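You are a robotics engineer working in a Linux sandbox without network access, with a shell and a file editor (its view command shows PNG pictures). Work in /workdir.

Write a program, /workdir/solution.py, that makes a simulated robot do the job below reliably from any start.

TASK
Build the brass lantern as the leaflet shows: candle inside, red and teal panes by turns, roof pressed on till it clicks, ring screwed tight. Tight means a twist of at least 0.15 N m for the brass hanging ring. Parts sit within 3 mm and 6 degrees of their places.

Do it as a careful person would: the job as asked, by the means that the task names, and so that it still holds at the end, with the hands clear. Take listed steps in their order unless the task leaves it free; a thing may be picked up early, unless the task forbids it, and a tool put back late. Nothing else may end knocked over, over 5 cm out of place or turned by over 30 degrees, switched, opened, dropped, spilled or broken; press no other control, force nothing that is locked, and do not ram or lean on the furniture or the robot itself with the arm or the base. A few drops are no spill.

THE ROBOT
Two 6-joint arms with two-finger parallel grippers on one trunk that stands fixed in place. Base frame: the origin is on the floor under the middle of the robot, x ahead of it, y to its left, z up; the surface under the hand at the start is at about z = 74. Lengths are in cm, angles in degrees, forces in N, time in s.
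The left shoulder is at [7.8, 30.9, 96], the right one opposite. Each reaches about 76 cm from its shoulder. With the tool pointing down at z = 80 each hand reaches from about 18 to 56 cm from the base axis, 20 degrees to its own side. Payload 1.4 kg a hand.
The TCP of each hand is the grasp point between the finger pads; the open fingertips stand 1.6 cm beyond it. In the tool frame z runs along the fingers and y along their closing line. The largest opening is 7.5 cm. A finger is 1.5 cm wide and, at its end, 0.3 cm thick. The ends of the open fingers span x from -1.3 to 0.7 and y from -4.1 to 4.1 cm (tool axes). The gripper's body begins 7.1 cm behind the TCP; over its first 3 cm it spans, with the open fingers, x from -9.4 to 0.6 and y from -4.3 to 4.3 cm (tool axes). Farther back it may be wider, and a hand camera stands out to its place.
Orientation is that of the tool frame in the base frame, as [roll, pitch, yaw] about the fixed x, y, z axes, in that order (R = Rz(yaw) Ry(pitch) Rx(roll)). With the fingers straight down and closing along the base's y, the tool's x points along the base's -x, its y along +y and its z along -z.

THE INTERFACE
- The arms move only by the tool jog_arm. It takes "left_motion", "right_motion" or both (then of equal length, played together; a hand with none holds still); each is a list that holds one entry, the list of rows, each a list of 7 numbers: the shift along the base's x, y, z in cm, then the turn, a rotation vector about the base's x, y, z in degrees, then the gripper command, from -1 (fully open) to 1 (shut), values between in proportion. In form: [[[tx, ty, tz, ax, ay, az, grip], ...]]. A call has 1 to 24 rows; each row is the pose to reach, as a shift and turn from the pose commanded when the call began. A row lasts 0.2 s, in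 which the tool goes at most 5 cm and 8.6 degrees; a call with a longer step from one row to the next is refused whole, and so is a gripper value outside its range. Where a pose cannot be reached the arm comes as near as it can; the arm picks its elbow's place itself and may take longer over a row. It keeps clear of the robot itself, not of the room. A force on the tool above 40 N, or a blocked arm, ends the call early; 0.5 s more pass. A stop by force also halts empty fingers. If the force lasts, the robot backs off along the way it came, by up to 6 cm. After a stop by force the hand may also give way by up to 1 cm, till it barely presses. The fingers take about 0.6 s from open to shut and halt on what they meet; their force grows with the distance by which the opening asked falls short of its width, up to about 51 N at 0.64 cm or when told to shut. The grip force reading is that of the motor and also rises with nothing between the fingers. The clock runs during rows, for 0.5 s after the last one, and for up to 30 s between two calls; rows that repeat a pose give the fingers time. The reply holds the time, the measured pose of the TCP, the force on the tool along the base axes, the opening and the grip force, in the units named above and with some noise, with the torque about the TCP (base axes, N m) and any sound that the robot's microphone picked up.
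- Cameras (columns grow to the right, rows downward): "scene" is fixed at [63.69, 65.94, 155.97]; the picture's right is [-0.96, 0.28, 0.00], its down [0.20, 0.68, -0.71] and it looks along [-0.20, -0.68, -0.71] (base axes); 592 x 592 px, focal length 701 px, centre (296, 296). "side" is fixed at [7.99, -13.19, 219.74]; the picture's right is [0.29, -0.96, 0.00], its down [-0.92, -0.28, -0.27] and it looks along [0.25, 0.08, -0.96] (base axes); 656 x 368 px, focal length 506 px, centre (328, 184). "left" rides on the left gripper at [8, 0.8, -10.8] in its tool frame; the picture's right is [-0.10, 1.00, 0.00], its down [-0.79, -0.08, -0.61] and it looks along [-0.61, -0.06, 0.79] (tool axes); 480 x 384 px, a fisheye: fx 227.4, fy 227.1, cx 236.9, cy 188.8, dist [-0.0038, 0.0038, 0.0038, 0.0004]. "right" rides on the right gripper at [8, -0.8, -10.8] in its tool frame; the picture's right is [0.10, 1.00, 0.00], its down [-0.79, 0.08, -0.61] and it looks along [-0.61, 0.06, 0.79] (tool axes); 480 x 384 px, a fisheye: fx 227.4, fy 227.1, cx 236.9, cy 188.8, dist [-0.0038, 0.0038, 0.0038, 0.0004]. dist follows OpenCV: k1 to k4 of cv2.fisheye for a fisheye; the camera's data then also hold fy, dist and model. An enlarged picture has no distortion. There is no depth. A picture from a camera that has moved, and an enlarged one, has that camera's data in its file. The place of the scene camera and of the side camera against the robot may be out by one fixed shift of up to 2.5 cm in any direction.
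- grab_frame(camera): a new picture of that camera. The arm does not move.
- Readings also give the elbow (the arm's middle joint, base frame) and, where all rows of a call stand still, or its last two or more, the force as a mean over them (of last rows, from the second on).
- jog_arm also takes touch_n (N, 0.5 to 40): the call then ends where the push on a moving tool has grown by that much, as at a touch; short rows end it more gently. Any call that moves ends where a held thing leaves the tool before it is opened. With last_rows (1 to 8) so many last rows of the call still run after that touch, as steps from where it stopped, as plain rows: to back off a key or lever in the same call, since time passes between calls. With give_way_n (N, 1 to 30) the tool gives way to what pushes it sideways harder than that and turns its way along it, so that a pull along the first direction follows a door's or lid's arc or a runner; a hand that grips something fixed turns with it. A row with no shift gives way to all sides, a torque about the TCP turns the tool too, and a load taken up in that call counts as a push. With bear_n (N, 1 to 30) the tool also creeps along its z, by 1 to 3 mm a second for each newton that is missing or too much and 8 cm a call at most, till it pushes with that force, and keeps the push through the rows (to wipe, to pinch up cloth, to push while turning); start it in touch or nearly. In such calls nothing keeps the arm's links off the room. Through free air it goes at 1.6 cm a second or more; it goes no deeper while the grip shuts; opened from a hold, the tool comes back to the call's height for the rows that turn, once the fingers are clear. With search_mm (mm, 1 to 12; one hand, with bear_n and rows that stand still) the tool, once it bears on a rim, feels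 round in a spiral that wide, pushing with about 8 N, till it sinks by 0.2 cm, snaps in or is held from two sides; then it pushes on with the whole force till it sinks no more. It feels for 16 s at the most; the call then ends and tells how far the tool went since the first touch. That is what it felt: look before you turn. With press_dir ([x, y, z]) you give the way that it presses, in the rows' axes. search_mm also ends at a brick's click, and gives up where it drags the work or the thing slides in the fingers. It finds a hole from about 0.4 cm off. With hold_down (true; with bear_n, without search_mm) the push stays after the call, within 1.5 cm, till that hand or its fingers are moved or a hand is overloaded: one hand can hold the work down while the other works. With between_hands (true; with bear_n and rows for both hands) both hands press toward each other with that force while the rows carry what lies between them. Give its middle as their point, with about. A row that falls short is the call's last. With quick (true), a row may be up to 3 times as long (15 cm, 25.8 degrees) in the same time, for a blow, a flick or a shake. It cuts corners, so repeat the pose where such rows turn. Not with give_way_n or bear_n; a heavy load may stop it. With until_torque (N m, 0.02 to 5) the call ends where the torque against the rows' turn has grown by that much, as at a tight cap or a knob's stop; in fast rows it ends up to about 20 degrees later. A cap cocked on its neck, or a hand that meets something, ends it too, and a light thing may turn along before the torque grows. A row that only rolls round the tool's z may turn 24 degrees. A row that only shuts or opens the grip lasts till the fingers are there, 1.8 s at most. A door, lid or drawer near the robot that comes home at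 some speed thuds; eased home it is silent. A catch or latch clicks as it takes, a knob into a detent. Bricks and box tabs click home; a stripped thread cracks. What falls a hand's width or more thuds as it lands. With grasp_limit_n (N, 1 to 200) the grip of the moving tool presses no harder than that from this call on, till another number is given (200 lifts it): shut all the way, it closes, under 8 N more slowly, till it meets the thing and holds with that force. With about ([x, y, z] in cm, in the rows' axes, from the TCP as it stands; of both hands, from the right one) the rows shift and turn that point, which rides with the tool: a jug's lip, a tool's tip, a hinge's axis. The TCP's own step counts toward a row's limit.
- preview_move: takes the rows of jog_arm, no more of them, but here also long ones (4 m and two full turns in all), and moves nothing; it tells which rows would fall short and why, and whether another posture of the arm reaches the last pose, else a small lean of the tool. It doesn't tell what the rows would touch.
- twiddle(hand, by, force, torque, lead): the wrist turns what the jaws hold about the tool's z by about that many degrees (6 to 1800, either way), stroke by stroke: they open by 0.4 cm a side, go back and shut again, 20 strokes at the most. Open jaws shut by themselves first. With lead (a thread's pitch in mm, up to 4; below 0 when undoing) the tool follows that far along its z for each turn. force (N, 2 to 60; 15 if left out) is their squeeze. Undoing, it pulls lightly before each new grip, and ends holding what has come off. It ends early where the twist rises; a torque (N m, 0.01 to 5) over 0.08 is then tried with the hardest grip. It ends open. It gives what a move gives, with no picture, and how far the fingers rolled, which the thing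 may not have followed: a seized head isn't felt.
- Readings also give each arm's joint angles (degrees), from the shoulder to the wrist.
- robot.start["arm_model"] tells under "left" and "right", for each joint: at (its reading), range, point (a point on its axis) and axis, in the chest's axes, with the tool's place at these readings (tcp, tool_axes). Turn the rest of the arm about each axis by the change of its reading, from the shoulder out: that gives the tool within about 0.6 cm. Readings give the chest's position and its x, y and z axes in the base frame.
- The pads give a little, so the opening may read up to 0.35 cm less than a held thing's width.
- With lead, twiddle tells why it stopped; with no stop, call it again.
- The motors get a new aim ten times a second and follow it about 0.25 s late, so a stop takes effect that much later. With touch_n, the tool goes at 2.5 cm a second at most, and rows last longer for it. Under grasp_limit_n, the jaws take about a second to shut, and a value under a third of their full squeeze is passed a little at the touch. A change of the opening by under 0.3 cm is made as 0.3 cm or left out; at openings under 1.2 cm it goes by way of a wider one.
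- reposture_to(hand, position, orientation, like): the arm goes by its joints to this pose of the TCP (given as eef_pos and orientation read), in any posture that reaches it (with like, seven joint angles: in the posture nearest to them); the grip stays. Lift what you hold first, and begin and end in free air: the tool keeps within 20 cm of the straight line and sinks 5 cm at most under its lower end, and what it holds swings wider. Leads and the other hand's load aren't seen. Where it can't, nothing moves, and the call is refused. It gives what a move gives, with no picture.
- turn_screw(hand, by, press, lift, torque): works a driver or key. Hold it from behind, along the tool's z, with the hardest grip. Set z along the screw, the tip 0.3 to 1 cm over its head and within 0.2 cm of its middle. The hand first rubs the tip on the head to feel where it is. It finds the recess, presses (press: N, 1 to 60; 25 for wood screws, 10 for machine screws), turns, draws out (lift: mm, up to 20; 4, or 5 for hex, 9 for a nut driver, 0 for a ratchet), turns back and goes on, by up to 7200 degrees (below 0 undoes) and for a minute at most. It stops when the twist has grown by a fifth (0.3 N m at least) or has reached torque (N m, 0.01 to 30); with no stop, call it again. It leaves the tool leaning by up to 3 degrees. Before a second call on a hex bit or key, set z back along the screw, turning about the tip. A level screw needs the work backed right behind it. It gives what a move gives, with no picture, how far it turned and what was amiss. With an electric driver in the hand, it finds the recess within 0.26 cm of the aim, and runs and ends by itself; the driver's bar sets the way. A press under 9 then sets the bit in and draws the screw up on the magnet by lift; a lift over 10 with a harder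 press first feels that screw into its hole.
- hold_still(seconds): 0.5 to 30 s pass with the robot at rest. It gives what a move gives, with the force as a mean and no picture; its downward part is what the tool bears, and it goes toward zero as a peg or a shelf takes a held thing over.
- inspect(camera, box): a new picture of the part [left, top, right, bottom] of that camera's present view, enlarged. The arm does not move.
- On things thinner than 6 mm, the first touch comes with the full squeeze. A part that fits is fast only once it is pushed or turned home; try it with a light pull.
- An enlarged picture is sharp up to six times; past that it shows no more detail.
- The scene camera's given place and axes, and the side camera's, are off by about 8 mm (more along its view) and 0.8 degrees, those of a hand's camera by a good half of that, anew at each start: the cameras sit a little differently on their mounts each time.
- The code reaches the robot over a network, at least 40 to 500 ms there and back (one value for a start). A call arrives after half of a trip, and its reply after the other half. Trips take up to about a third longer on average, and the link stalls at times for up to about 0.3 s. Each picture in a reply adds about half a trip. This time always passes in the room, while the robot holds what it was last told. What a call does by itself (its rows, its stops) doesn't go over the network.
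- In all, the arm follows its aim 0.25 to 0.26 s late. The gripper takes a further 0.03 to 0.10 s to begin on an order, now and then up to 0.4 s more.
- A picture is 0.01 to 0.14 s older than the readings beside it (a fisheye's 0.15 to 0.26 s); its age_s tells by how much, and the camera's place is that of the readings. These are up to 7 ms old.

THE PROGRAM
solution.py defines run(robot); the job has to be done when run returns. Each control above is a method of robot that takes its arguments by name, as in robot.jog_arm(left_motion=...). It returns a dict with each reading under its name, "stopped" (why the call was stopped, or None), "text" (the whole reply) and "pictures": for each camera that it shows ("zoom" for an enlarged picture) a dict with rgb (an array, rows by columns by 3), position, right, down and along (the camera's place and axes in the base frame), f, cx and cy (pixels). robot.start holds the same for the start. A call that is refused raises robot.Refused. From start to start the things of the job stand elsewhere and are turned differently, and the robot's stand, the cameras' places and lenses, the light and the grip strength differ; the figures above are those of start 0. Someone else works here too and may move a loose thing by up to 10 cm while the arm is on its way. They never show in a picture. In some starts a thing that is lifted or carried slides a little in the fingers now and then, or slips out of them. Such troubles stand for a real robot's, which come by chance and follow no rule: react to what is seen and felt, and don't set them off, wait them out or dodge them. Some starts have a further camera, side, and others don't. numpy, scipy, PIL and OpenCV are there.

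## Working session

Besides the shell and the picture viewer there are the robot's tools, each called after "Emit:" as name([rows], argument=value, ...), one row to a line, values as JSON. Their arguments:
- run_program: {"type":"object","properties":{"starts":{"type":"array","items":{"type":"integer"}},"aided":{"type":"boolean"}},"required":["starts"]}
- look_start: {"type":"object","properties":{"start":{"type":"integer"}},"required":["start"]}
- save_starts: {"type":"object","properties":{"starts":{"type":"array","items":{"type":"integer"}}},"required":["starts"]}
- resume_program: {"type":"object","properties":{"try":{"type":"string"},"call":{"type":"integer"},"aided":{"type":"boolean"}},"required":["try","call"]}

Start 0 reads:
time_s: 0.0
left_eef_pos: [27.66, 44.08, 97.09]
left_orientation: [179.1, 0.0, -179.9]
left_force: [0.8, 0.4, -0.2]
left_ft_torque: [0.0, 0.01, 0.01]
left_opening: 7.51
left_finger_force: 0.0
left_joint angles: [-28.0, 4.9, 0.0, 101.6, 73.1, 90.8, -27.9]
left_elbow: [9.79, 31.99, 122.29]
right_eef_pos: [29.06, -16.5, 101.19]
right_orientation: [179.7, -0.1, 179.9]
right_force: [-0.7, 0.4, -0.2]
right_ft_torque: [0.01, 0.02, 0.03]
right_opening: 7.51
right_finger_force: 0.1
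right_joint angles: [26.0, 7.6, 0.0, 89.2, 83.1, 89.7, 26.1]
right_elbow: [10.99, -27.6, 122.2]
chest position: [0.01, 0.01, 96.0]
chest axes: [[1.0, 0.0, 0.0], [0.0, 1.0, 0.0], [0.0, 0.0, 1.0]]
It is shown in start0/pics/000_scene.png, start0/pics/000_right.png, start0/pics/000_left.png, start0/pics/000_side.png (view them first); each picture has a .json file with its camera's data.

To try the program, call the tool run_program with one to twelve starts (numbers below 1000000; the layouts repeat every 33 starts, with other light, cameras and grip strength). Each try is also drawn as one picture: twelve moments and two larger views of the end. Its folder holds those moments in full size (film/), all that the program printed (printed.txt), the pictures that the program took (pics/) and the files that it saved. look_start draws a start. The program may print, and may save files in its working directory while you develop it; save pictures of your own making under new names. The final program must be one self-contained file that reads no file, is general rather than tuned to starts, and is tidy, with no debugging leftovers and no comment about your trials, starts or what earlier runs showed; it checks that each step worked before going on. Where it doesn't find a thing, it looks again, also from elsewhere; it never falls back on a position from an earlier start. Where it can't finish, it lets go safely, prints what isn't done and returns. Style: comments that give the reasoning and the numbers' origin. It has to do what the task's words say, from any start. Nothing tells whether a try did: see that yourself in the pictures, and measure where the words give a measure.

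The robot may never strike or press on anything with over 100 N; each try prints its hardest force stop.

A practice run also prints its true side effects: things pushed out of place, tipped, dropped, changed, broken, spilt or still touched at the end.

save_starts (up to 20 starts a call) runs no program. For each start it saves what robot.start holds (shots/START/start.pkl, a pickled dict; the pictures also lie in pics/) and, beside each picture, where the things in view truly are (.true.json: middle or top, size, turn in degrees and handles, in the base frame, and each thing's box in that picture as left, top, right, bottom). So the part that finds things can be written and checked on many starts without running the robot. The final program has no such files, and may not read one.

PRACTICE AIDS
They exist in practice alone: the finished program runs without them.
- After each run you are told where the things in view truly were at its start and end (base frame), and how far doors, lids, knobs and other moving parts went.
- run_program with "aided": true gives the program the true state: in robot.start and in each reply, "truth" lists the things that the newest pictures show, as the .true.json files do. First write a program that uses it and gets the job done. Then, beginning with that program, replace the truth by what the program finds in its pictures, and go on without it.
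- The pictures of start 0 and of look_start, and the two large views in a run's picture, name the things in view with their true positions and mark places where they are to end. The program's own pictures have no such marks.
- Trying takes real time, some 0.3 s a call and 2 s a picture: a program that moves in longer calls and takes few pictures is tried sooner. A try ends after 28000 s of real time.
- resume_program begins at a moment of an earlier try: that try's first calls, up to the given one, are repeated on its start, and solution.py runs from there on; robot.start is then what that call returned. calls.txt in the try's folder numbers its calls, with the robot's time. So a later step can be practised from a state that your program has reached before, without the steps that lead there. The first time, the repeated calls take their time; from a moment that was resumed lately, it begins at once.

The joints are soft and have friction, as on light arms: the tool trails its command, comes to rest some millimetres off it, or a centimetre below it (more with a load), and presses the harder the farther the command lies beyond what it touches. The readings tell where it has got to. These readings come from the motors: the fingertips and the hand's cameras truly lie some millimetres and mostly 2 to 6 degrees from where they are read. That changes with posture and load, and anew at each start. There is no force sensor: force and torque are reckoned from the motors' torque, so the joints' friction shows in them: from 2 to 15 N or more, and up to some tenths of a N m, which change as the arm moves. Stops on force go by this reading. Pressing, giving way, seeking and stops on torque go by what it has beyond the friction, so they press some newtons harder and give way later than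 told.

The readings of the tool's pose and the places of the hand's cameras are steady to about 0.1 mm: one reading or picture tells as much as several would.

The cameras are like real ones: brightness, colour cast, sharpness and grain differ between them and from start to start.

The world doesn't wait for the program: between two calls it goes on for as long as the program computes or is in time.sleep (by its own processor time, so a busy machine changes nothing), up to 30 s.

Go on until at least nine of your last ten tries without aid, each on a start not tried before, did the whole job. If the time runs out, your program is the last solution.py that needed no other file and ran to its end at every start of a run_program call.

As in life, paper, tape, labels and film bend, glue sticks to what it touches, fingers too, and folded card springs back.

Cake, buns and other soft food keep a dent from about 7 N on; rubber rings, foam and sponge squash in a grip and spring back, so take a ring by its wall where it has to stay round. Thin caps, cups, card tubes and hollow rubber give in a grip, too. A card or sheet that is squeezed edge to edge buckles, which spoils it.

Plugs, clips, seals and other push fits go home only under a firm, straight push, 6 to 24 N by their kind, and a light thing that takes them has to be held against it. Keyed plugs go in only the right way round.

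```bash
cd /workdir; ls -laR . | head -50; cat start0/pics/*.json; nproc; free -g; python3 -c "import cv2, scipy, numpy; print(cv2.__version__, scipy.__version__, numpy.__version__)"
```

```text
.:
total 16
drwxr-xr-x  4 agent agent 4096 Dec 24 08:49 .
drwxr-xr-x 22 root  root  4096 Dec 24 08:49 ..
drwxr-xr-x  2 agent agent 4096 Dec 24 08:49 pics
drwxr-xr-x  3 agent agent 4096 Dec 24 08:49 start0

./pics:
total 8
drwxr-xr-x 2 agent agent 4096 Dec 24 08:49 .
drwxr-xr-x 4 agent agent 4096 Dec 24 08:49 ..

./start0:
total 12
drwxr-xr-x 3 agent agent 4096 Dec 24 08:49 .
drwxr-xr-x 4 agent agent 4096 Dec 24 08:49 ..
drwxr-xr-x 2 agent agent 4096 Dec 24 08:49 pics

./start0/pics:
total 1456
drwxr-xr-x 2 agent agent   4096 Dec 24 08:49 .
drwxr-xr-x 3 agent agent   4096 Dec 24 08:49 ..
-rw-r--r-- 1 agent agent    272 Jan  1  1970 000_left.json
-rw-r--r-- 1 agent agent 253229 Jan  1  1970 000_left.png
-rw-r--r-- 1 agent agent    272 Jan  1  1970 000_right.json
-rw-r--r-- 1 agent agent 251704 Jan  1  1970 000_right.png
-rw-r--r-- 1 agent agent    196 Jan  1  1970 000_scene.json
-rw-r--r-- 1 agent agent 545203 Jan  1  1970 000_scene.png
-rw-r--r-- 1 agent agent    194 Jan  1  1970 000_side.json
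-rw-r--r-- 1 agent agent 406278 Jan  1  1970 000_side.png
{"position": [19.64, 44.7, 107.85], "right": [0.0954, 0.9953, 0.0157], "down": [0.7873, -0.0851, 0.6106], "along": [0.6091, -0.0458, -0.7919], "f": 227.4, "cx": 236.9, "cy": 188.8, "fy": 227.1, "dist": [-0.0038, 0.0038, 0.0038, 0.0004], "model": "fisheye", "age_s": 0.239}{"position": [21.07, -17.31, 112.06], "right": [-0.0964, 0.9954, 0.0054], "down": [0.7876, 0.073, 0.6119], "along": [0.6086, 0.0633, -0.7909], "f": 227.4, "cx": 236.9, "cy": 188.8, "fy": 227.1, "dist": [-0.0038, 0.0038, 0.0038, 0.0004], "model": "fisheye", "age_s": 0.213}{"position": [63.69, 65.94, 155.97], "right": [-0.9586, 0.2849, 0.0], "down": [0.2017, 0.6787, -0.7061], "along": [-0.2012, -0.6769, -0.7081], "f": 700.7, "cx": 296.0, "cy": 296.0, "age_s": 0.054}{"position": [7.99, -13.19, 219.74], "right": [0.2944, -0.9557, 0.0], "down": [-0.9212, -0.2838, -0.266], "along": [0.2542, 0.0783, -0.964], "f": 505.5, "cx": 328.0, "cy": 184.0, "age_s": 0.045}2
               total        used        free      shared  buff/cache   available
Mem:               3           0           3           0           0           3
Swap:              0           0           0
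4.12.0 1.16.1 2.3.5
```

View /workdir/start0/pics/000_scene.png

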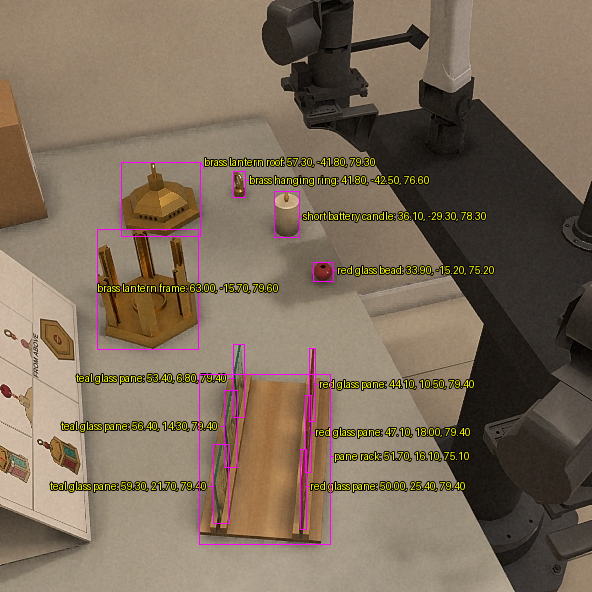

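View /workdir/start0/pics/000_right.png

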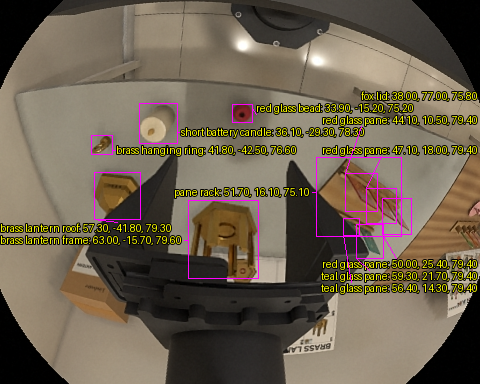

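View /workdir/start0/pics/000_left.png

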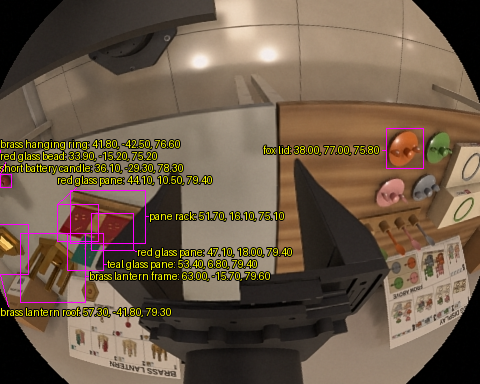

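View /workdir/start0/pics/000_side.png

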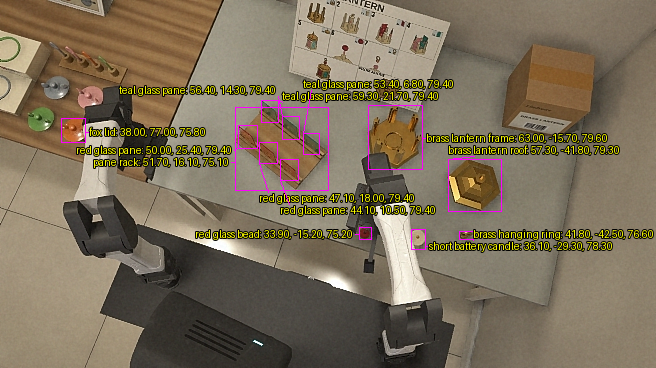

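Emit:
save_starts(starts=[0,1,2,3,4,5,6,7,8,9,10,11,12,13,14,15,16,17,18,19])

```text
shots/0: start.pkl, pics/000_scene.true.json, pics/000_right.true.json, pics/000_left.true.json, pics/000_side.true.json
shots/1: start.pkl, pics/000_scene.true.json, pics/000_right.true.json, pics/000_left.true.json, pics/000_side.true.json
shots/2: start.pkl, pics/000_scene.true.json, pics/000_right.true.json, pics/000_left.true.json, pics/000_side.true.json
shots/3: start.pkl, pics/000_scene.true.json, pics/000_right.true.json, pics/000_left.true.json, pics/000_side.true.json
shots/4: start.pkl, pics/000_scene.true.json, pics/000_right.true.json, pics/000_left.true.json, pics/000_side.true.json
shots/5: start.pkl, pics/000_scene.true.json, pics/000_right.true.json, pics/000_left.true.json, pics/000_side.true.json
shots/6: start.pkl, pics/000_scene.true.json, pics/000_right.true.json, pics/000_left.true.json, pics/000_side.true.json
shots/7: start.pkl, pics/000_scene.true.json, pics/000_right.true.json, pics/000_left.true.json, pics/000_side.true.json
shots/8: start.pkl, pics/000_scene.true.json, pics/000_right.true.json, pics/000_left.true.json, pics/000_side.true.json
shots/9: start.pkl, pics/000_scene.true.json, pics/000_right.true.json, pics/000_left.true.json, pics/000_side.true.json
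shots/10: start.pkl, pics/000_scene.true.json, pics/000_right.true.json, pics/000_left.true.json, pics/000_side.true.json
shots/11: start.pkl, pics/000_scene.true.json, pics/000_right.true.json, pics/000_left.true.json, pics/000_side.true.json
shots/12: start.pkl, pics/000_scene.true.json, pics/000_right.true.json, pics/000_left.true.json, pics/000_side.true.json
shots/13: start.pkl, pics/000_scene.true.json, pics/000_right.true.json, pics/000_left.true.json, pics/000_side.true.json
shots/14: start.pkl, pics/000_scene.true.json, pics/000_right.true.json, pics/000_left.true.json, pics/000_side.true.json
shots/15: start.pkl, pics/000_scene.true.json, pics/000_right.true.json, pics/000_left.true.json, pics/000_side.true.json
shots/16: start.pkl, pics/000_scene.true.json, pics/000_right.true.json, pics/000_left.true.json, pics/000_side.true.json
shots/17: start.pkl, pics/000_scene.true.json, pics/000_right.true.json, pics/000_left.true.json, pics/000_side.true.json
shots/18: start.pkl, pics/000_scene.true.json, pics/000_right.true.json, pics/000_left.true.json, pics/000_side.true.json
shots/19: start.pkl, pics/000_scene.true.json, pics/000_right.true.json, pics/000_left.true.json, pics/000_side.true.json
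```

```bash
cd /workdir; ls -R shots/0; cat shots/0/pics/*scene.true.json; python3 -c "
import pickle
d=pickle.load(open('shots/0/start.pkl','rb'))
for k,v in d.items():
    if k!='pictures': print(k,repr(v))
"
```

```text
shots/0:
pics
start.pkl

shots/0/pics:
000_left.json
000_left.png
000_left.true.json
000_right.json
000_right.png
000_right.true.json
000_scene.json
000_scene.png
000_scene.true.json
000_side.json
000_side.png
000_side.true.json
{"time_s": 0.0, "things": [{"name": "brass lantern frame", "centre": [63.0, -15.7, 79.6], "size": [16.6, 14.4, 11.3], "yaw": 83.0, "tilt": 0, "foot_top_z": [74.0, 85.3], "box": [97, 229, 198, 349]}, {"name": "short battery candle", "centre": [36.1, -29.3, 78.3], "size": [4.4, 4.4, 8.6], "yaw": -64.0, "tilt": 0, "foot_top_z": [74.0, 82.6], "box": [274, 191, 299, 237]}, {"name": "red glass pane", "centre": [50.0, 25.4, 79.4], "size": [5.4, 0.3, 9.3], "yaw": -112.0, "tilt": 0, "foot_top_z": [74.8, 84.1], "box": [300, 449, 306, 529]}, {"name": "teal glass pane", "centre": [59.3, 21.7, 79.4], "size": [5.4, 0.3, 9.3], "yaw": -112.0, "tilt": 0, "foot_top_z": [74.8, 84.1], "box": [213, 444, 228, 523]}, {"name": "red glass pane", "centre": [47.1, 18.0, 79.4], "size": [5.4, 0.3, 9.3], "yaw": -112.0, "tilt": 0, "foot_top_z": [74.8, 84.1], "box": [305, 395, 311, 472]}, {"name": "teal glass pane", "centre": [56.4, 14.3, 79.4], "size": [5.4, 0.3, 9.3], "yaw": -112.0, "tilt": 0, "foot_top_z": [74.8, 84.1], "box": [224, 390, 237, 467]}, {"name": "red glass pane", "centre": [44.1, 10.5, 79.4], "size": [5.4, 0.3, 9.3], "yaw": -112.0, "tilt": 0, "foot_top_z": [74.8, 84.1], "box": [309, 348, 315, 421]}, {"name": "teal glass pane", "centre": [53.4, 6.8, 79.4], "size": [5.4, 0.3, 9.3], "yaw": -112.0, "tilt": 0, "foot_top_z": [74.8, 84.1], "box": [233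, 344, 244, 417]}, {"name": "red glass bead", "centre": [33.9, -15.2, 75.2], "size": [3.4, 3.2, 2.4], "yaw": 62.0, "tilt": 0, "foot_top_z": [74.0, 76.4], "box": [313, 262, 333, 281]}, {"name": "brass lantern roof", "centre": [57.3, -41.8, 79.3], "size": [15.7, 13.6, 10.7], "yaw": -31.0, "tilt": 0, "foot_top_z": [74.0, 84.7], "box": [121, 162, 200, 236]}, {"name": "brass hanging ring", "centre": [41.8, -42.5, 76.6], "size": [3.9, 2.1, 5.1], "yaw": 103.0, "tilt": 0, "foot_top_z": [74.0, 79.1], "box": [233, 171, 245, 197]}, {"name": "fox lid", "centre": [38.0, 77.0, 75.8], "size": [7.8, 7.8, 3.7], "yaw": -84.0, "tilt": 0, "foot_top_z": [74.0, 77.7]}, {"name": "pane rack", "centre": [51.7, 16.1, 75.1], "size": [24.0, 15.0, 2.2], "yaw": -112.0, "tilt": 0, "foot_top_z": [74.0, 76.2], "box": [199, 374, 330, 544]}]}stopped None
text 'time_s: 0.0\nleft_eef_pos: [27.66, 44.08, 97.09]\nleft_orientation: [179.1, 0.0, -179.9]\nleft_force: [0.8, 0.4, -0.2]\nleft_ft_torque: [0.0, 0.01, 0.01]\nleft_opening: 7.51\nleft_finger_force: 0.0\nleft_joint angles: [-28.0, 4.9, 0.0, 101.6, 73.1, 90.8, -27.9]\nleft_elbow: [9.79, 31.99, 122.29]\nright_eef_pos: [29.06, -16.5, 101.19]\nright_orientation: [179.7, -0.1, 179.9]\nright_force: [-0.7, 0.4, -0.2]\nright_ft_torque: [0.01, 0.02, 0.03]\nright_opening: 7.51\nright_finger_force: 0.1\nright_joint angles: [26.0, 7.6, 0.0, 89.2, 83.1, 89.7, 26.1]\nright_elbow: [10.99, -27.6, 122.2]\nchest position: [0.01, 0.01, 96.0]\nchest axes: [[1.0, 0.0, 0.0], [0.0, 1.0, 0.0], [0.0, 0.0, 1.0]]'
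time_s 0.0
left_eef_pos [27.66, 44.08, 97.09]
left_orientation [179.1, 0.0, -179.9]
left_force [0.8, 0.4, -0.2]
left_ft_torque [0.0, 0.01, 0.01]
left_opening 7.51
left_finger_force 0.0
left_joint angles [-28.0, 4.9, 0.0, 101.6, 73.1, 90.8, -27.9]
left_elbow [9.79, 31.99, 122.29]
right_eef_pos [29.06, -16.5, 101.19]
right_orientation [179.7, -0.1, 179.9]
right_force [-0.7, 0.4, -0.2]
right_ft_torque [0.01, 0.02, 0.03]
right_opening 7.51
right_finger_force 0.1
right_joint angles [26.0, 7.6, 0.0, 89.2, 83.1, 89.7, 26.1]
right_elbow [10.99, -27.6, 122.2]
chest position [0.01, 0.01, 96.0]
chest axes [[1.0, 0.0, 0.0], [0.0, 1.0, 0.0], [0.0, 0.0, 1.0]]
arm_model {'left': {'at': [-27.96, 4.9, 0.0, 101.56, 73.15, 90.78, -27.85], 'range': [[-148.0, 173.0], [-88.0, 118.0], [0.0, 0.0], [2.0, 175.0], [-88.0, 88.0], [2.0, 178.0], [-118.0, 118.0]], 'point': [[6.0, 30.0, -4.09], [7.77, 30.94, 0.0], [7.77, 30.94, 0.0], [9.76, 31.99, 26.3], [32.01, 43.81, 25.12], [35.54, 45.69, 17.74], [32.06, 43.89, 14.19]], 'axis': [[0.0, 0.0, -1.0], [-0.4689, 0.8832, 0.0], [0.0, 0.0, 0.0], [-0.4689, 0.8832, 0.0], [-0.4689, 0.8832, 0.0], [0.8832, 0.4689, 0.0069], [0.0003, -0.0152, 0.9999]], 'slides': [False, False, False, False, False, False, False], 'tcp': [27.65, 44.08, 1.09], 'tool_axes': [[-1.0, -0.002, 0.0003], [-0.002, 0.9999, 0.0152], [-0.0003, 0.0152, -0.9999]]}, 'right': {'at': [26.02, 7.65, 0.0, 89.19, 83.1, 89.73, 26.1], 'range': [[-148.0, 173.0], [-88.0, 118.0], [0.0, 0.0], [2.0, 175.0], [-88.0, 88.0], [2.0, 178.0], [-118.0, 118.0]], 'point': [[6.0, -30.0, -4.09], [7.8, -29.12, 0.0], [7.8, -29.12, 0.0], [10.95, -27.58, 26.17], [33.46, -16.59, 29.2], [37.01, -14.86, 21.81], [33.46, -16.58, 18.27]], 'axis': [[0.0, 0.0, 1.0], [-0.4387, 0.8986, 0.0], [0.0, 0.0, 0.0], [-0.4387, 0.8986, 0.0], [-0.4387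, 0.8986, 0.0], [-0.8986, -0.4387, -0.0011], [-0.0011, 0.0046, -1.0]], 'slides': [False, False, False, False, False, False, False], 'tcp': [29.05, -16.51, 5.18], 'tool_axes': [[-1.0, 0.0013, 0.0011], [0.0014, 1.0, 0.0046], [-0.0011, 0.0046, -1.0]]}}
```

```bash
cd /workdir; cat > /tmp/a.py <<'E'
import json,glob,pickle
for s in range(20):
    T={}
    for f in glob.glob(f'shots/{s}/pics/*.true.json'):
        for t in json.load(open(f))['things']:
            T[(t['name'],tuple(t.get('centre',[])))]=t
    d=pickle.load(open(f'shots/{s}/start.pkl','rb'))
    print('---',s,d['left_eef_pos'],d['right_eef_pos'],d['chest position'],{k:(v['position'],v['rgb'].shape,v['f']) for k,v in d['pictures'].items() if k in('scene','side')})
    for k,t in sorted(T.items()):
        if 'glass pane' in k[0]: continue
        print('  ',t['name'],t.get('centre'),t['size'],t['yaw'],t['foot_top_z'])
E
python3 /tmp/a.py
python3 -c "
from PIL import Image
for cam,(w,h),nc in (('scene',(400,400),5),('side',(500,280),4)):
    im=Image.new('RGB',(w*nc,h*(20//nc)))
    for s in range(20):
        im.paste(Image.open(f'shots/{s}/pics/000_{cam}.png').resize((w,h),Image.LANCZOS),(w*(s%nc),h*(s//nc)))
    im.save(f'/tmp/all_{cam}.png')
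"
```

```text
--- 0 [27.66, 44.08, 97.09] [29.06, -16.5, 101.19] [0.01, 0.01, 96.0] {'scene': (array([ 63.69,  65.94, 155.97]), (592, 592, 3), 700.7), 'side': (array([  7.99, -13.19, 219.74]), (368, 656, 3), 505.5)}
   brass hanging ring [41.8, -42.5, 76.6] [3.9, 2.1, 5.1] 103.0 [74.0, 79.1]
   brass lantern frame [63.0, -15.7, 79.6] [16.6, 14.4, 11.3] 83.0 [74.0, 85.3]
   brass lantern roof [57.3, -41.8, 79.3] [15.7, 13.6, 10.7] -31.0 [74.0, 84.7]
   fox lid [38.0, 77.0, 75.8] [7.8, 7.8, 3.7] -84.0 [74.0, 77.7]
   pane rack [51.7, 16.1, 75.1] [24.0, 15.0, 2.2] -112.0 [74.0, 76.2]
   red glass bead [33.9, -15.2, 75.2] [3.4, 3.2, 2.4] 62.0 [74.0, 76.4]
   short battery candle [36.1, -29.3, 78.3] [4.4, 4.4, 8.6] -64.0 [74.0, 82.6]
--- 1 [22.63, 50.38, 97.35] [29.07, -42.02, 97.05] [0.0, 0.0, 95.99] {'scene': (array([ 63.17, 102.38, 167.67]), (592, 592, 3), 799.7), 'side': (array([ 23.16,  14.64, 181.63]), (368, 656, 3), 348.8)}
   brass hanging ring [32.2, -28.2, 76.6] [3.9, 2.1, 5.1] -166.0 [74.0, 79.1]
   brass lantern frame [57.8, 2.2, 79.6] [16.6, 14.4, 11.3] 155.0 [74.0, 85.3]
   brass lantern roof [61.5, -21.4, 79.3] [15.7, 13.6, 10.7] -180.0 [74.0, 84.7]
   pane rack [42.0, 33.7, 75.1] [24.0, 15.0, 2.2] -121.0 [74.0, 76.2]
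   red glass bead [42.9, -23.4, 75.2] [3.4, 3.2, 2.4] 32.0 [74.0, 76.4]
   short battery candle [32.0, -11.8, 78.3] [4.4, 4.4, 8.6] 126.0 [74.0, 82.6]
--- 2 [24.82, 47.86, 97.18] [27.25, -44.49, 100.75] [0.01, -0.0, 96.0] {'scene': (array([ 16.03,  52.07, 169.79]), (592, 592, 3), 708.4), 'side': (array([  4.9 ,   5.64, 217.95]), (368, 656, 3), 505.5)}
   brass hanging ring [51.5, -27.3, 76.6] [3.9, 2.1, 5.1] -140.0 [74.0, 79.1]
   brass lantern frame [55.9, -2.7, 79.6] [16.6, 14.4, 11.3] 117.0 [74.0, 85.3]
   brass lantern roof [71.3, -33.6, 79.3] [15.7, 13.6, 10.7] 105.0 [74.0, 84.7]
   pane rack [47.5, 28.5, 75.1] [24.0, 15.0, 2.2] -99.0 [74.0, 76.2]
   red glass bead [43.7, -28.2, 75.2] [3.4, 3.2, 2.4] 33.0 [74.0, 76.4]
   short battery candle [47.4, -17.2, 78.3] [4.4, 4.4, 8.6] 179.0 [74.0, 82.6]
--- 3 [29.3, 15.95, 99.7] [27.2, -44.46, 96.95] [-0.02, 0.01, 96.0] {'scene': (array([ 55.24,  59.5 , 160.22]), (592, 592, 3), 498.5), 'side': (array([  7.53,  19.05, 214.05]), (368, 656, 3), 505.5)}
   brass hanging ring [38.2, -46.6, 76.6] [3.9, 2.1, 5.1] 71.0 [74.0, 79.1]
   brass lantern frame [58.7, 2.6, 79.6] [16.6, 14.4, 11.3] 70.0 [74.0, 85.3]
   brass lantern roof [57.8, -22.7, 79.3] [15.7, 13.6, 10.7] 50.0 [74.0, 84.7]
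   pane rack [41.8, 30.0, 75.1] [24.0, 15.0, 2.2] -86.0 [74.0, 76.2]
   red glass bead [35.4, -23.5, 75.2] [3.4, 3.2, 2.4] 148.0 [74.0, 76.4]
   short battery candle [40.2, -14.4, 78.3] [4.4, 4.4, 8.6] -14.0 [74.0, 82.6]
--- 4 [20.73, 51.59, 97.28] [27.07, -2.4, 97.23] [-0.01, 0.02, 96.0] {'scene': (array([ 43.5 ,  79.48, 150.61]), (592, 592, 3), 678.4), 'side': (array([ 20.69,   4.04, 182.71]), (368, 656, 3), 358.3)}
   brass hanging ring [31.8, -27.0, 76.6] [3.9, 2.1, 5.1] 125.0 [74.0, 79.1]
   brass lantern frame [51.0, 9.9, 79.6] [16.6, 14.4, 11.3] -96.0 [74.0, 85.3]
   brass lantern roof [52.4, -24.8, 79.3] [15.7, 13.6, 10.7] -10.0 [74.0, 84.7]
   pane rack [45.7, 34.6, 75.1] [24.0, 15.0, 2.2] -72.0 [74.0, 76.2]
   red glass bead [29.2, -6.3, 75.2] [3.4, 3.2, 2.4] -93.0 [74.0, 76.4]
   short battery candle [36.9, -12.1, 78.3] [4.4, 4.4, 8.6] -33.0 [74.0, 82.6]
--- 5 [27.23, 45.12, 97.12] [30.25, -13.84, 97.29] [-0.01, -0.01, 95.99] {'scene': (array([ 47.87, 100.74, 165.7 ]), (592, 592, 3), 813.3), 'side': (array([ 13.02, -19.71, 211.  ]), (368, 656, 3), 478.5)}
   brass hanging ring [40.5, -40.5, 76.6] [3.9, 2.1, 5.1] -75.0 [74.0, 79.1]
   brass lantern frame [45.6, -3.9, 79.6] [16.6, 14.4, 11.3] 106.0 [74.0, 85.3]
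   brass lantern roof [57.1, -25.6, 79.3] [15.7, 13.6, 10.7] 75.0 [74.0, 84.7]
   fox lid [38.0, 82.0, 75.8] [7.8, 7.8, 3.7] -84.0 [74.0, 77.7]
   pane rack [46.8, 23.5, 75.1] [24.0, 15.0, 2.2] -60.0 [74.0, 76.2]
   red glass bead [43.2, -34.2, 75.2] [3.4, 3.2, 2.4] 127.0 [74.0, 76.4]
   short battery candle [38.1, -26.9, 78.3] [4.4, 4.4, 8.6] -80.0 [74.0, 82.6]
--- 6 [27.53, 18.89, 101.45] [29.74, -40.18, 97.13] [-0.0, 0.01, 96.0] {'scene': (array([ 74.96,  56.58, 160.37]), (592, 592, 3), 527.0), 'side': (array([ 20.55,  17.15, 182.39]), (368, 656, 3), 391.6)}
   brass hanging ring [47.7, -38.2, 76.6] [3.9, 2.1, 5.1] -18.0 [74.0, 79.1]
   brass lantern frame [46.3, 9.0, 79.6] [16.6, 14.4, 11.3] -1.0 [74.0, 85.3]
   brass lantern roof [53.5, -11.7, 79.3] [15.7, 13.6, 10.7] -1.0 [74.0, 84.7]
   pane rack [41.3, 35.2, 75.1] [24.0, 15.0, 2.2] -126.0 [74.0, 76.2]
   red glass bead [32.7, -14.3, 75.2] [3.4, 3.2, 2.4] 148.0 [74.0, 76.4]
   short battery candle [40.4, -5.4, 78.3] [4.4, 4.4, 8.6] -50.0 [74.0, 82.6]
--- 7 [22.76, 49.88, 99.9] [26.84, -5.19, 100.17] [-0.01, -0.01, 95.99] {'scene': (array([ 43.97,  77.13, 146.67]), (592, 592, 3), 765.7), 'side': (array([ 24.74,  -8.94, 175.47]), (368, 656, 3), 425.7)}
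   brass hanging ring [39.2, -27.9, 76.6] [3.9, 2.1, 5.1] 107.0 [74.0, 79.1]
   brass lantern frame [52.4, 5.2, 79.6] [16.6, 14.4, 11.3] -40.0 [74.0, 85.3]
   brass lantern roof [56.4, -15.7, 79.3] [15.7, 13.6, 10.7] 89.0 [74.0, 84.7]
   pane rack [46.2, 30.7, 75.1] [24.0, 15.0, 2.2] -92.0 [74.0, 76.2]
   red glass bead [38.5, -16.1, 75.2] [3.4, 3.2, 2.4] -169.0 [74.0, 76.4]
   short battery candle [31.7, -7.9, 78.3] [4.4, 4.4, 8.6] -115.0 [74.0, 82.6]
--- 8 [22.59, 50.09, 99.83] [29.04, -41.93, 99.81] [0.0, -0.02, 96.01] {'scene': (array([ 74.2 ,  46.27, 163.37]), (592, 592, 3), 511.0), 'side': (array([  9.36,   4.89, 181.43]), (368, 656, 3), 505.5)}
   brass hanging ring [46.3, -41.5, 76.6] [3.9, 2.1, 5.1] 27.0 [74.0, 79.1]
   brass lantern frame [44.2, 5.0, 79.6] [16.6, 14.4, 11.3] 110.0 [74.0, 85.3]
   brass lantern roof [49.1, -23.8, 79.3] [15.7, 13.6, 10.7] 133.0 [74.0, 84.7]
   pane rack [45.0, 35.0, 75.1] [24.0, 15.0, 2.2] -115.0 [74.0, 76.2]
   red glass bead [32.9, -20.4, 75.2] [3.4, 3.2, 2.4] -17.0 [74.0, 76.4]
   short battery candle [30.9, -11.1, 78.3] [4.4, 4.4, 8.6] 29.0 [74.0, 82.6]
--- 9 [31.19, 11.82, 97.45] [26.95, -45.77, 97.16] [0.02, -0.01, 96.0] {'scene': (array([ 61.61,  66.92, 139.6 ]), (592, 592, 3), 497.7), 'side': (array([ 15.55, -19.1 , 177.51]), (368, 656, 3), 382.9)}
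   brass hanging ring [40.6, -38.1, 76.6] [3.9, 2.1, 5.1] 160.0 [74.0, 79.1]
   brass lantern frame [41.2, -3.1, 79.6] [16.6, 14.4, 11.3] 13.0 [74.0, 85.3]
   brass lantern roof [62.3, -24.7, 79.3] [15.7, 13.6, 10.7] 25.0 [74.0, 84.7]
   lantern leaflet [73.5, 8.6, 87.3] [42.0, 19.3, 26.5] -85.0 [74.0, 100.5]
   pane rack [38.0, 24.5, 75.1] [24.0, 15.0, 2.2] -108.0 [74.0, 76.2]
   red glass bead [35.1, -24.1, 75.2] [3.4, 3.2, 2.4] -117.0 [74.0, 76.4]
   short battery candle [47.9, -34.9, 78.3] [4.4, 4.4, 8.6] 93.0 [74.0, 82.6]
--- 10 [28.01, 43.56, 97.23] [32.71, -22.13, 97.35] [-0.01, -0.02, 96.01] {'scene': (array([ 54.82,  57.58, 161.86]), (592, 592, 3), 609.2), 'side': (array([ 14.33, -14.71, 183.72]), (368, 656, 3), 418.3)}
   brass hanging ring [35.2, -38.5, 76.6] [3.9, 2.1, 5.1] -115.0 [74.0, 79.1]
   brass lantern frame [38.6, -7.0, 79.6] [16.6, 14.4, 11.3] -52.0 [74.0, 85.3]
   brass lantern roof [55.4, -37.5, 79.3] [15.7, 13.6, 10.7] -72.0 [74.0, 84.7]
   bunny lid [39.0, 77.0, 76.2] [7.8, 7.8, 4.4] -102.0 [74.0, 78.4]
   fox lid [28.0, 77.0, 75.8] [7.8, 7.8, 3.7] -84.0 [74.0, 77.7]
   green china spoon [48.9, 73.2, 80.3] [2.3, 0.8, 11.0] -90.0 [74.8, 85.9]
   orange china spoon [48.9, 78.4, 80.3] [2.3, 0.8, 11.0] -90.0 [74.8, 85.9]
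   pane rack [52.6, 20.1, 75.1] [24.0, 15.0, 2.2] -116.0 [74.0, 76.2]
   red glass bead [42.1, -53.3, 75.2] [3.4, 3.2, 2.4] 28.0 [74.0, 76.4]
   short battery candle [35.7, -25.5, 78.3] [4.4, 4.4, 8.6] -128.0 [74.0, 82.6]
--- 11 [25.21, 47.4, 97.14] [30.66, -13.14, 97.32] [0.0, 0.01, 96.01] {'scene': (array([ 84.98,  52.81, 163.41]), (592, 592, 3), 566.5), 'side': (array([ 28.04,  -1.27, 185.11]), (368, 656, 3), 487.0)}
   brass hanging ring [47.0, -34.3, 76.6] [3.9, 2.1, 5.1] 142.0 [74.0, 79.1]
   brass lantern frame [45.8, 4.1, 79.6] [16.6, 14.4, 11.3] 8.0 [74.0, 85.3]
   brass lantern roof [50.0, -19.7, 79.3] [15.7, 13.6, 10.7] 56.0 [74.0, 84.7]
   pane rack [58.8, 32.0, 75.1] [24.0, 15.0, 2.2] -65.0 [74.0, 76.2]
   red glass bead [57.9, -43.5, 75.2] [3.4, 3.2, 2.4] 32.0 [74.0, 76.4]
   short battery candle [33.2, -12.4, 78.3] [4.4, 4.4, 8.6] 144.0 [74.0, 82.6]
--- 12 [26.72, 45.93, 97.2] [31.58, -10.72, 97.3] [0.0, 0.01, 96.02] {'scene': (array([ 73.56,  46.71, 160.78]), (592, 592, 3), 621.8), 'side': (array([ 16.34,   9.7 , 180.74]), (368, 656, 3), 479.6)}
   brass hanging ring [28.3, -37.8, 76.6] [3.9, 2.1, 5.1] -97.0 [74.0, 79.1]
   brass lantern frame [47.3, -4.3, 79.6] [16.6, 14.4, 11.3] -112.0 [74.0, 85.3]
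   brass lantern roof [52.0, -26.4, 79.3] [15.7, 13.6, 10.7] 15.0 [74.0, 84.7]
   bunny lid [39.0, 82.0, 76.2] [7.8, 7.8, 4.4] -102.0 [74.0, 78.4]
   fox lid [28.0, 82.0, 75.8] [7.8, 7.8, 3.7] -84.0 [74.0, 77.7]
   green china spoon [48.9, 78.2, 80.3] [2.3, 0.8, 11.0] -90.0 [74.8, 85.9]
   lantern leaflet [71.1, 6.0, 87.3] [42.0, 19.3, 26.5] -91.0 [74.0, 100.5]
   pane rack [36.8, 23.5, 75.1] [24.0, 15.0, 2.2] -91.0 [74.0, 76.2]
   red glass bead [31.9, -30.8, 75.2] [3.4, 3.2, 2.4] -142.0 [74.0, 76.4]
   short battery candle [34.6, -21.6, 78.3] [4.4, 4.4, 8.6] 123.0 [74.0, 82.6]
--- 13 [29.99, 25.6, 102.44] [27.11, -2.45, 97.29] [-0.0, -0.0, 95.99] {'scene': (array([ 60.38,  69.79, 157.24]), (592, 592, 3), 543.1), 'side': (array([ -2.36,  41.71, 208.81]), (368, 656, 3), 498.0)}
   brass hanging ring [34.6, -27.4, 76.6] [3.9, 2.1, 5.1] 34.0 [74.0, 79.1]
   brass lantern frame [49.3, 8.7, 79.6] [16.6, 14.4, 11.3] -165.0 [74.0, 85.3]
   brass lantern roof [49.2, -18.7, 79.3] [15.7, 13.6, 10.7] 88.0 [74.0, 84.7]
   pane rack [35.3, 33.5, 75.1] [24.0, 15.0, 2.2] -89.0 [74.0, 76.2]
   red glass bead [31.3, -20.3, 75.2] [3.4, 3.2, 2.4] 47.0 [74.0, 76.4]
   short battery candle [37.3, -9.0, 78.3] [4.4, 4.4, 8.6] 131.0 [74.0, 82.6]
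--- 14 [30.79, 24.82, 102.53] [31.97, -9.19, 97.28] [0.0, 0.0, 95.99] {'scene': (array([ 83.43, -31.39, 165.21]), (592, 592, 3), 567.8), 'side': (array([-23.72,  72.29, 226.91]), (368, 656, 3), 505.5)}
   brass hanging ring [45.1, -33.8, 76.6] [3.9, 2.1, 5.1] -1.0 [74.0, 79.1]
   brass lantern frame [57.8, 6.1, 79.6] [16.6, 14.4, 11.3] -124.0 [74.0, 85.3]
   brass lantern roof [55.1, -19.3, 79.3] [15.7, 13.6, 10.7] -98.0 [74.0, 84.7]
   pane rack [46.2, 35.1, 75.1] [24.0, 15.0, 2.2] -84.0 [74.0, 76.2]
   red glass bead [43.0, -22.8, 75.2] [3.4, 3.2, 2.4] 25.0 [74.0, 76.4]
   short battery candle [38.7, -8.0, 78.3] [4.4, 4.4, 8.6] 146.0 [74.0, 82.6]
--- 15 [25.13, 47.38, 97.21] [31.33, -11.76, 97.29] [-0.02, -0.01, 96.02] {'scene': (array([ 69.  ,  82.06, 187.55]), (592, 592, 3), 813.3), 'side': (array([ 20.9 ,  22.66, 179.95]), (368, 656, 3), 396.9)}
   brass hanging ring [36.3, -39.0, 76.6] [3.9, 2.1, 5.1] 6.0 [74.0, 79.1]
   brass lantern frame [56.8, -7.7, 79.6] [16.6, 14.4, 11.3] -152.0 [74.0, 85.3]
   brass lantern roof [52.5, -36.9, 79.3] [15.7, 13.6, 10.7] -131.0 [74.0, 84.7]
   fox lid [33.0, 82.0, 75.8] [7.8, 7.8, 3.7] -84.0 [74.0, 77.7]
   pane rack [53.0, 27.2, 75.1] [24.0, 15.0, 2.2] -91.0 [74.0, 76.2]
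   red glass bead [41.8, -9.0, 75.2] [3.4, 3.2, 2.4] -162.0 [74.0, 76.4]
   short battery candle [36.8, -16.0, 78.3] [4.4, 4.4, 8.6] 82.0 [74.0, 82.6]
--- 16 [27.41, 44.47, 97.22] [24.82, -48.03, 97.18] [0.0, 0.01, 95.99] {'scene': (array([  5.08,  41.3 , 167.23]), (592, 592, 3), 585.8), 'side': (array([ 18.21, -24.94, 184.08]), (368, 656, 3), 418.6)}
   brass hanging ring [65.4, -54.0, 76.6] [3.9, 2.1, 5.1] 145.0 [74.0, 79.1]
   brass lantern frame [43.3, -7.3, 79.6] [16.6, 14.4, 11.3] -60.0 [74.0, 85.3]
   brass lantern roof [56.8, -36.0, 79.3] [15.7, 13.6, 10.7] 64.0 [74.0, 84.7]
   fox lid [43.0, 77.0, 75.8] [7.8, 7.8, 3.7] -84.0 [74.0, 77.7]
   red glass bead [38.8, -25.1, 75.2] [3.4, 3.2, 2.4] -168.0 [74.0, 76.4]
   short battery candle [40.1, -31.6, 78.3] [4.4, 4.4, 8.6] 162.0 [74.0, 82.6]
--- 17 [17.84, 52.86, 97.5] [27.36, 0.66, 99.61] [-0.0, 0.01, 95.99] {'scene': (array([ 64.37, 102.39, 171.26]), (592, 592, 3), 813.3), 'side': (array([-14.01,  21.99, 210.19]), (368, 656, 3), 505.5)}
   brass hanging ring [46.8, -30.1, 76.6] [3.9, 2.1, 5.1] -48.0 [74.0, 79.1]
   brass lantern frame [41.8, 9.9, 79.6] [16.6, 14.4, 11.3] -89.0 [74.0, 85.3]
   brass lantern roof [41.3, -14.5, 79.3] [15.7, 13.6, 10.7] -91.0 [74.0, 84.7]
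   pane rack [37.2, 36.7, 75.1] [24.0, 15.0, 2.2] -95.0 [74.0, 76.2]
   red glass bead [23.9, 8.8, 75.2] [3.4, 3.2, 2.4] -21.0 [74.0, 76.4]
   short battery candle [29.0, -18.1, 78.3] [4.4, 4.4, 8.6] 120.0 [74.0, 82.6]
--- 18 [26.47, 45.74, 97.06] [25.87, -46.99, 97.2] [0.01, -0.0, 96.0] {'scene': (array([ 45.54,  95.45, 181.9 ]), (592, 592, 3), 813.3), 'side': (array([ 34.62,  24.31, 184.6 ]), (368, 656, 3), 295.1)}
   brass hanging ring [49.4, -37.1, 76.6] [3.9, 2.1, 5.1] -61.0 [74.0, 79.1]
   brass lantern frame [55.3, -4.6, 79.6] [16.6, 14.4, 11.3] -11.0 [74.0, 85.3]
   brass lantern roof [70.6, -34.9, 79.3] [15.7, 13.6, 10.7] -112.0 [74.0, 84.7]
   pane rack [46.6, 22.4, 75.1] [24.0, 15.0, 2.2] -90.0 [74.0, 76.2]
   red glass bead [51.8, -30.2, 75.2] [3.4, 3.2, 2.4] 17.0 [74.0, 76.4]
   short battery candle [53.9, -21.7, 78.3] [4.4, 4.4, 8.6] 49.0 [74.0, 82.6]
--- 19 [23.35, 49.82, 97.23] [31.76, -10.16, 97.31] [0.0, -0.01, 95.98] {'scene': (array([ 25.81,  76.64, 147.77]), (592, 592, 3), 595.3), 'side': (array([ 28.75,  -8.08, 182.32]), (368, 656, 3), 372.2)}
   brass hanging ring [43.9, -36.3, 76.6] [3.9, 2.1, 5.1] -83.0 [74.0, 79.1]
   brass lantern frame [47.3, 5.9, 79.6] [16.6, 14.4, 11.3] 90.0 [74.0, 85.3]
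   brass lantern roof [60.0, -16.4, 79.3] [15.7, 13.6, 10.7] 68.0 [74.0, 84.7]
   pane rack [55.4, 37.2, 75.1] [24.0, 15.0, 2.2] -62.0 [74.0, 76.2]
   red glass bead [45.1, -24.4, 75.2] [3.4, 3.2, 2.4] 96.0 [74.0, 76.4]
   short battery candle [37.7, -7.7, 78.3] [4.4, 4.4, 8.6] -142.0 [74.0, 82.6]
```

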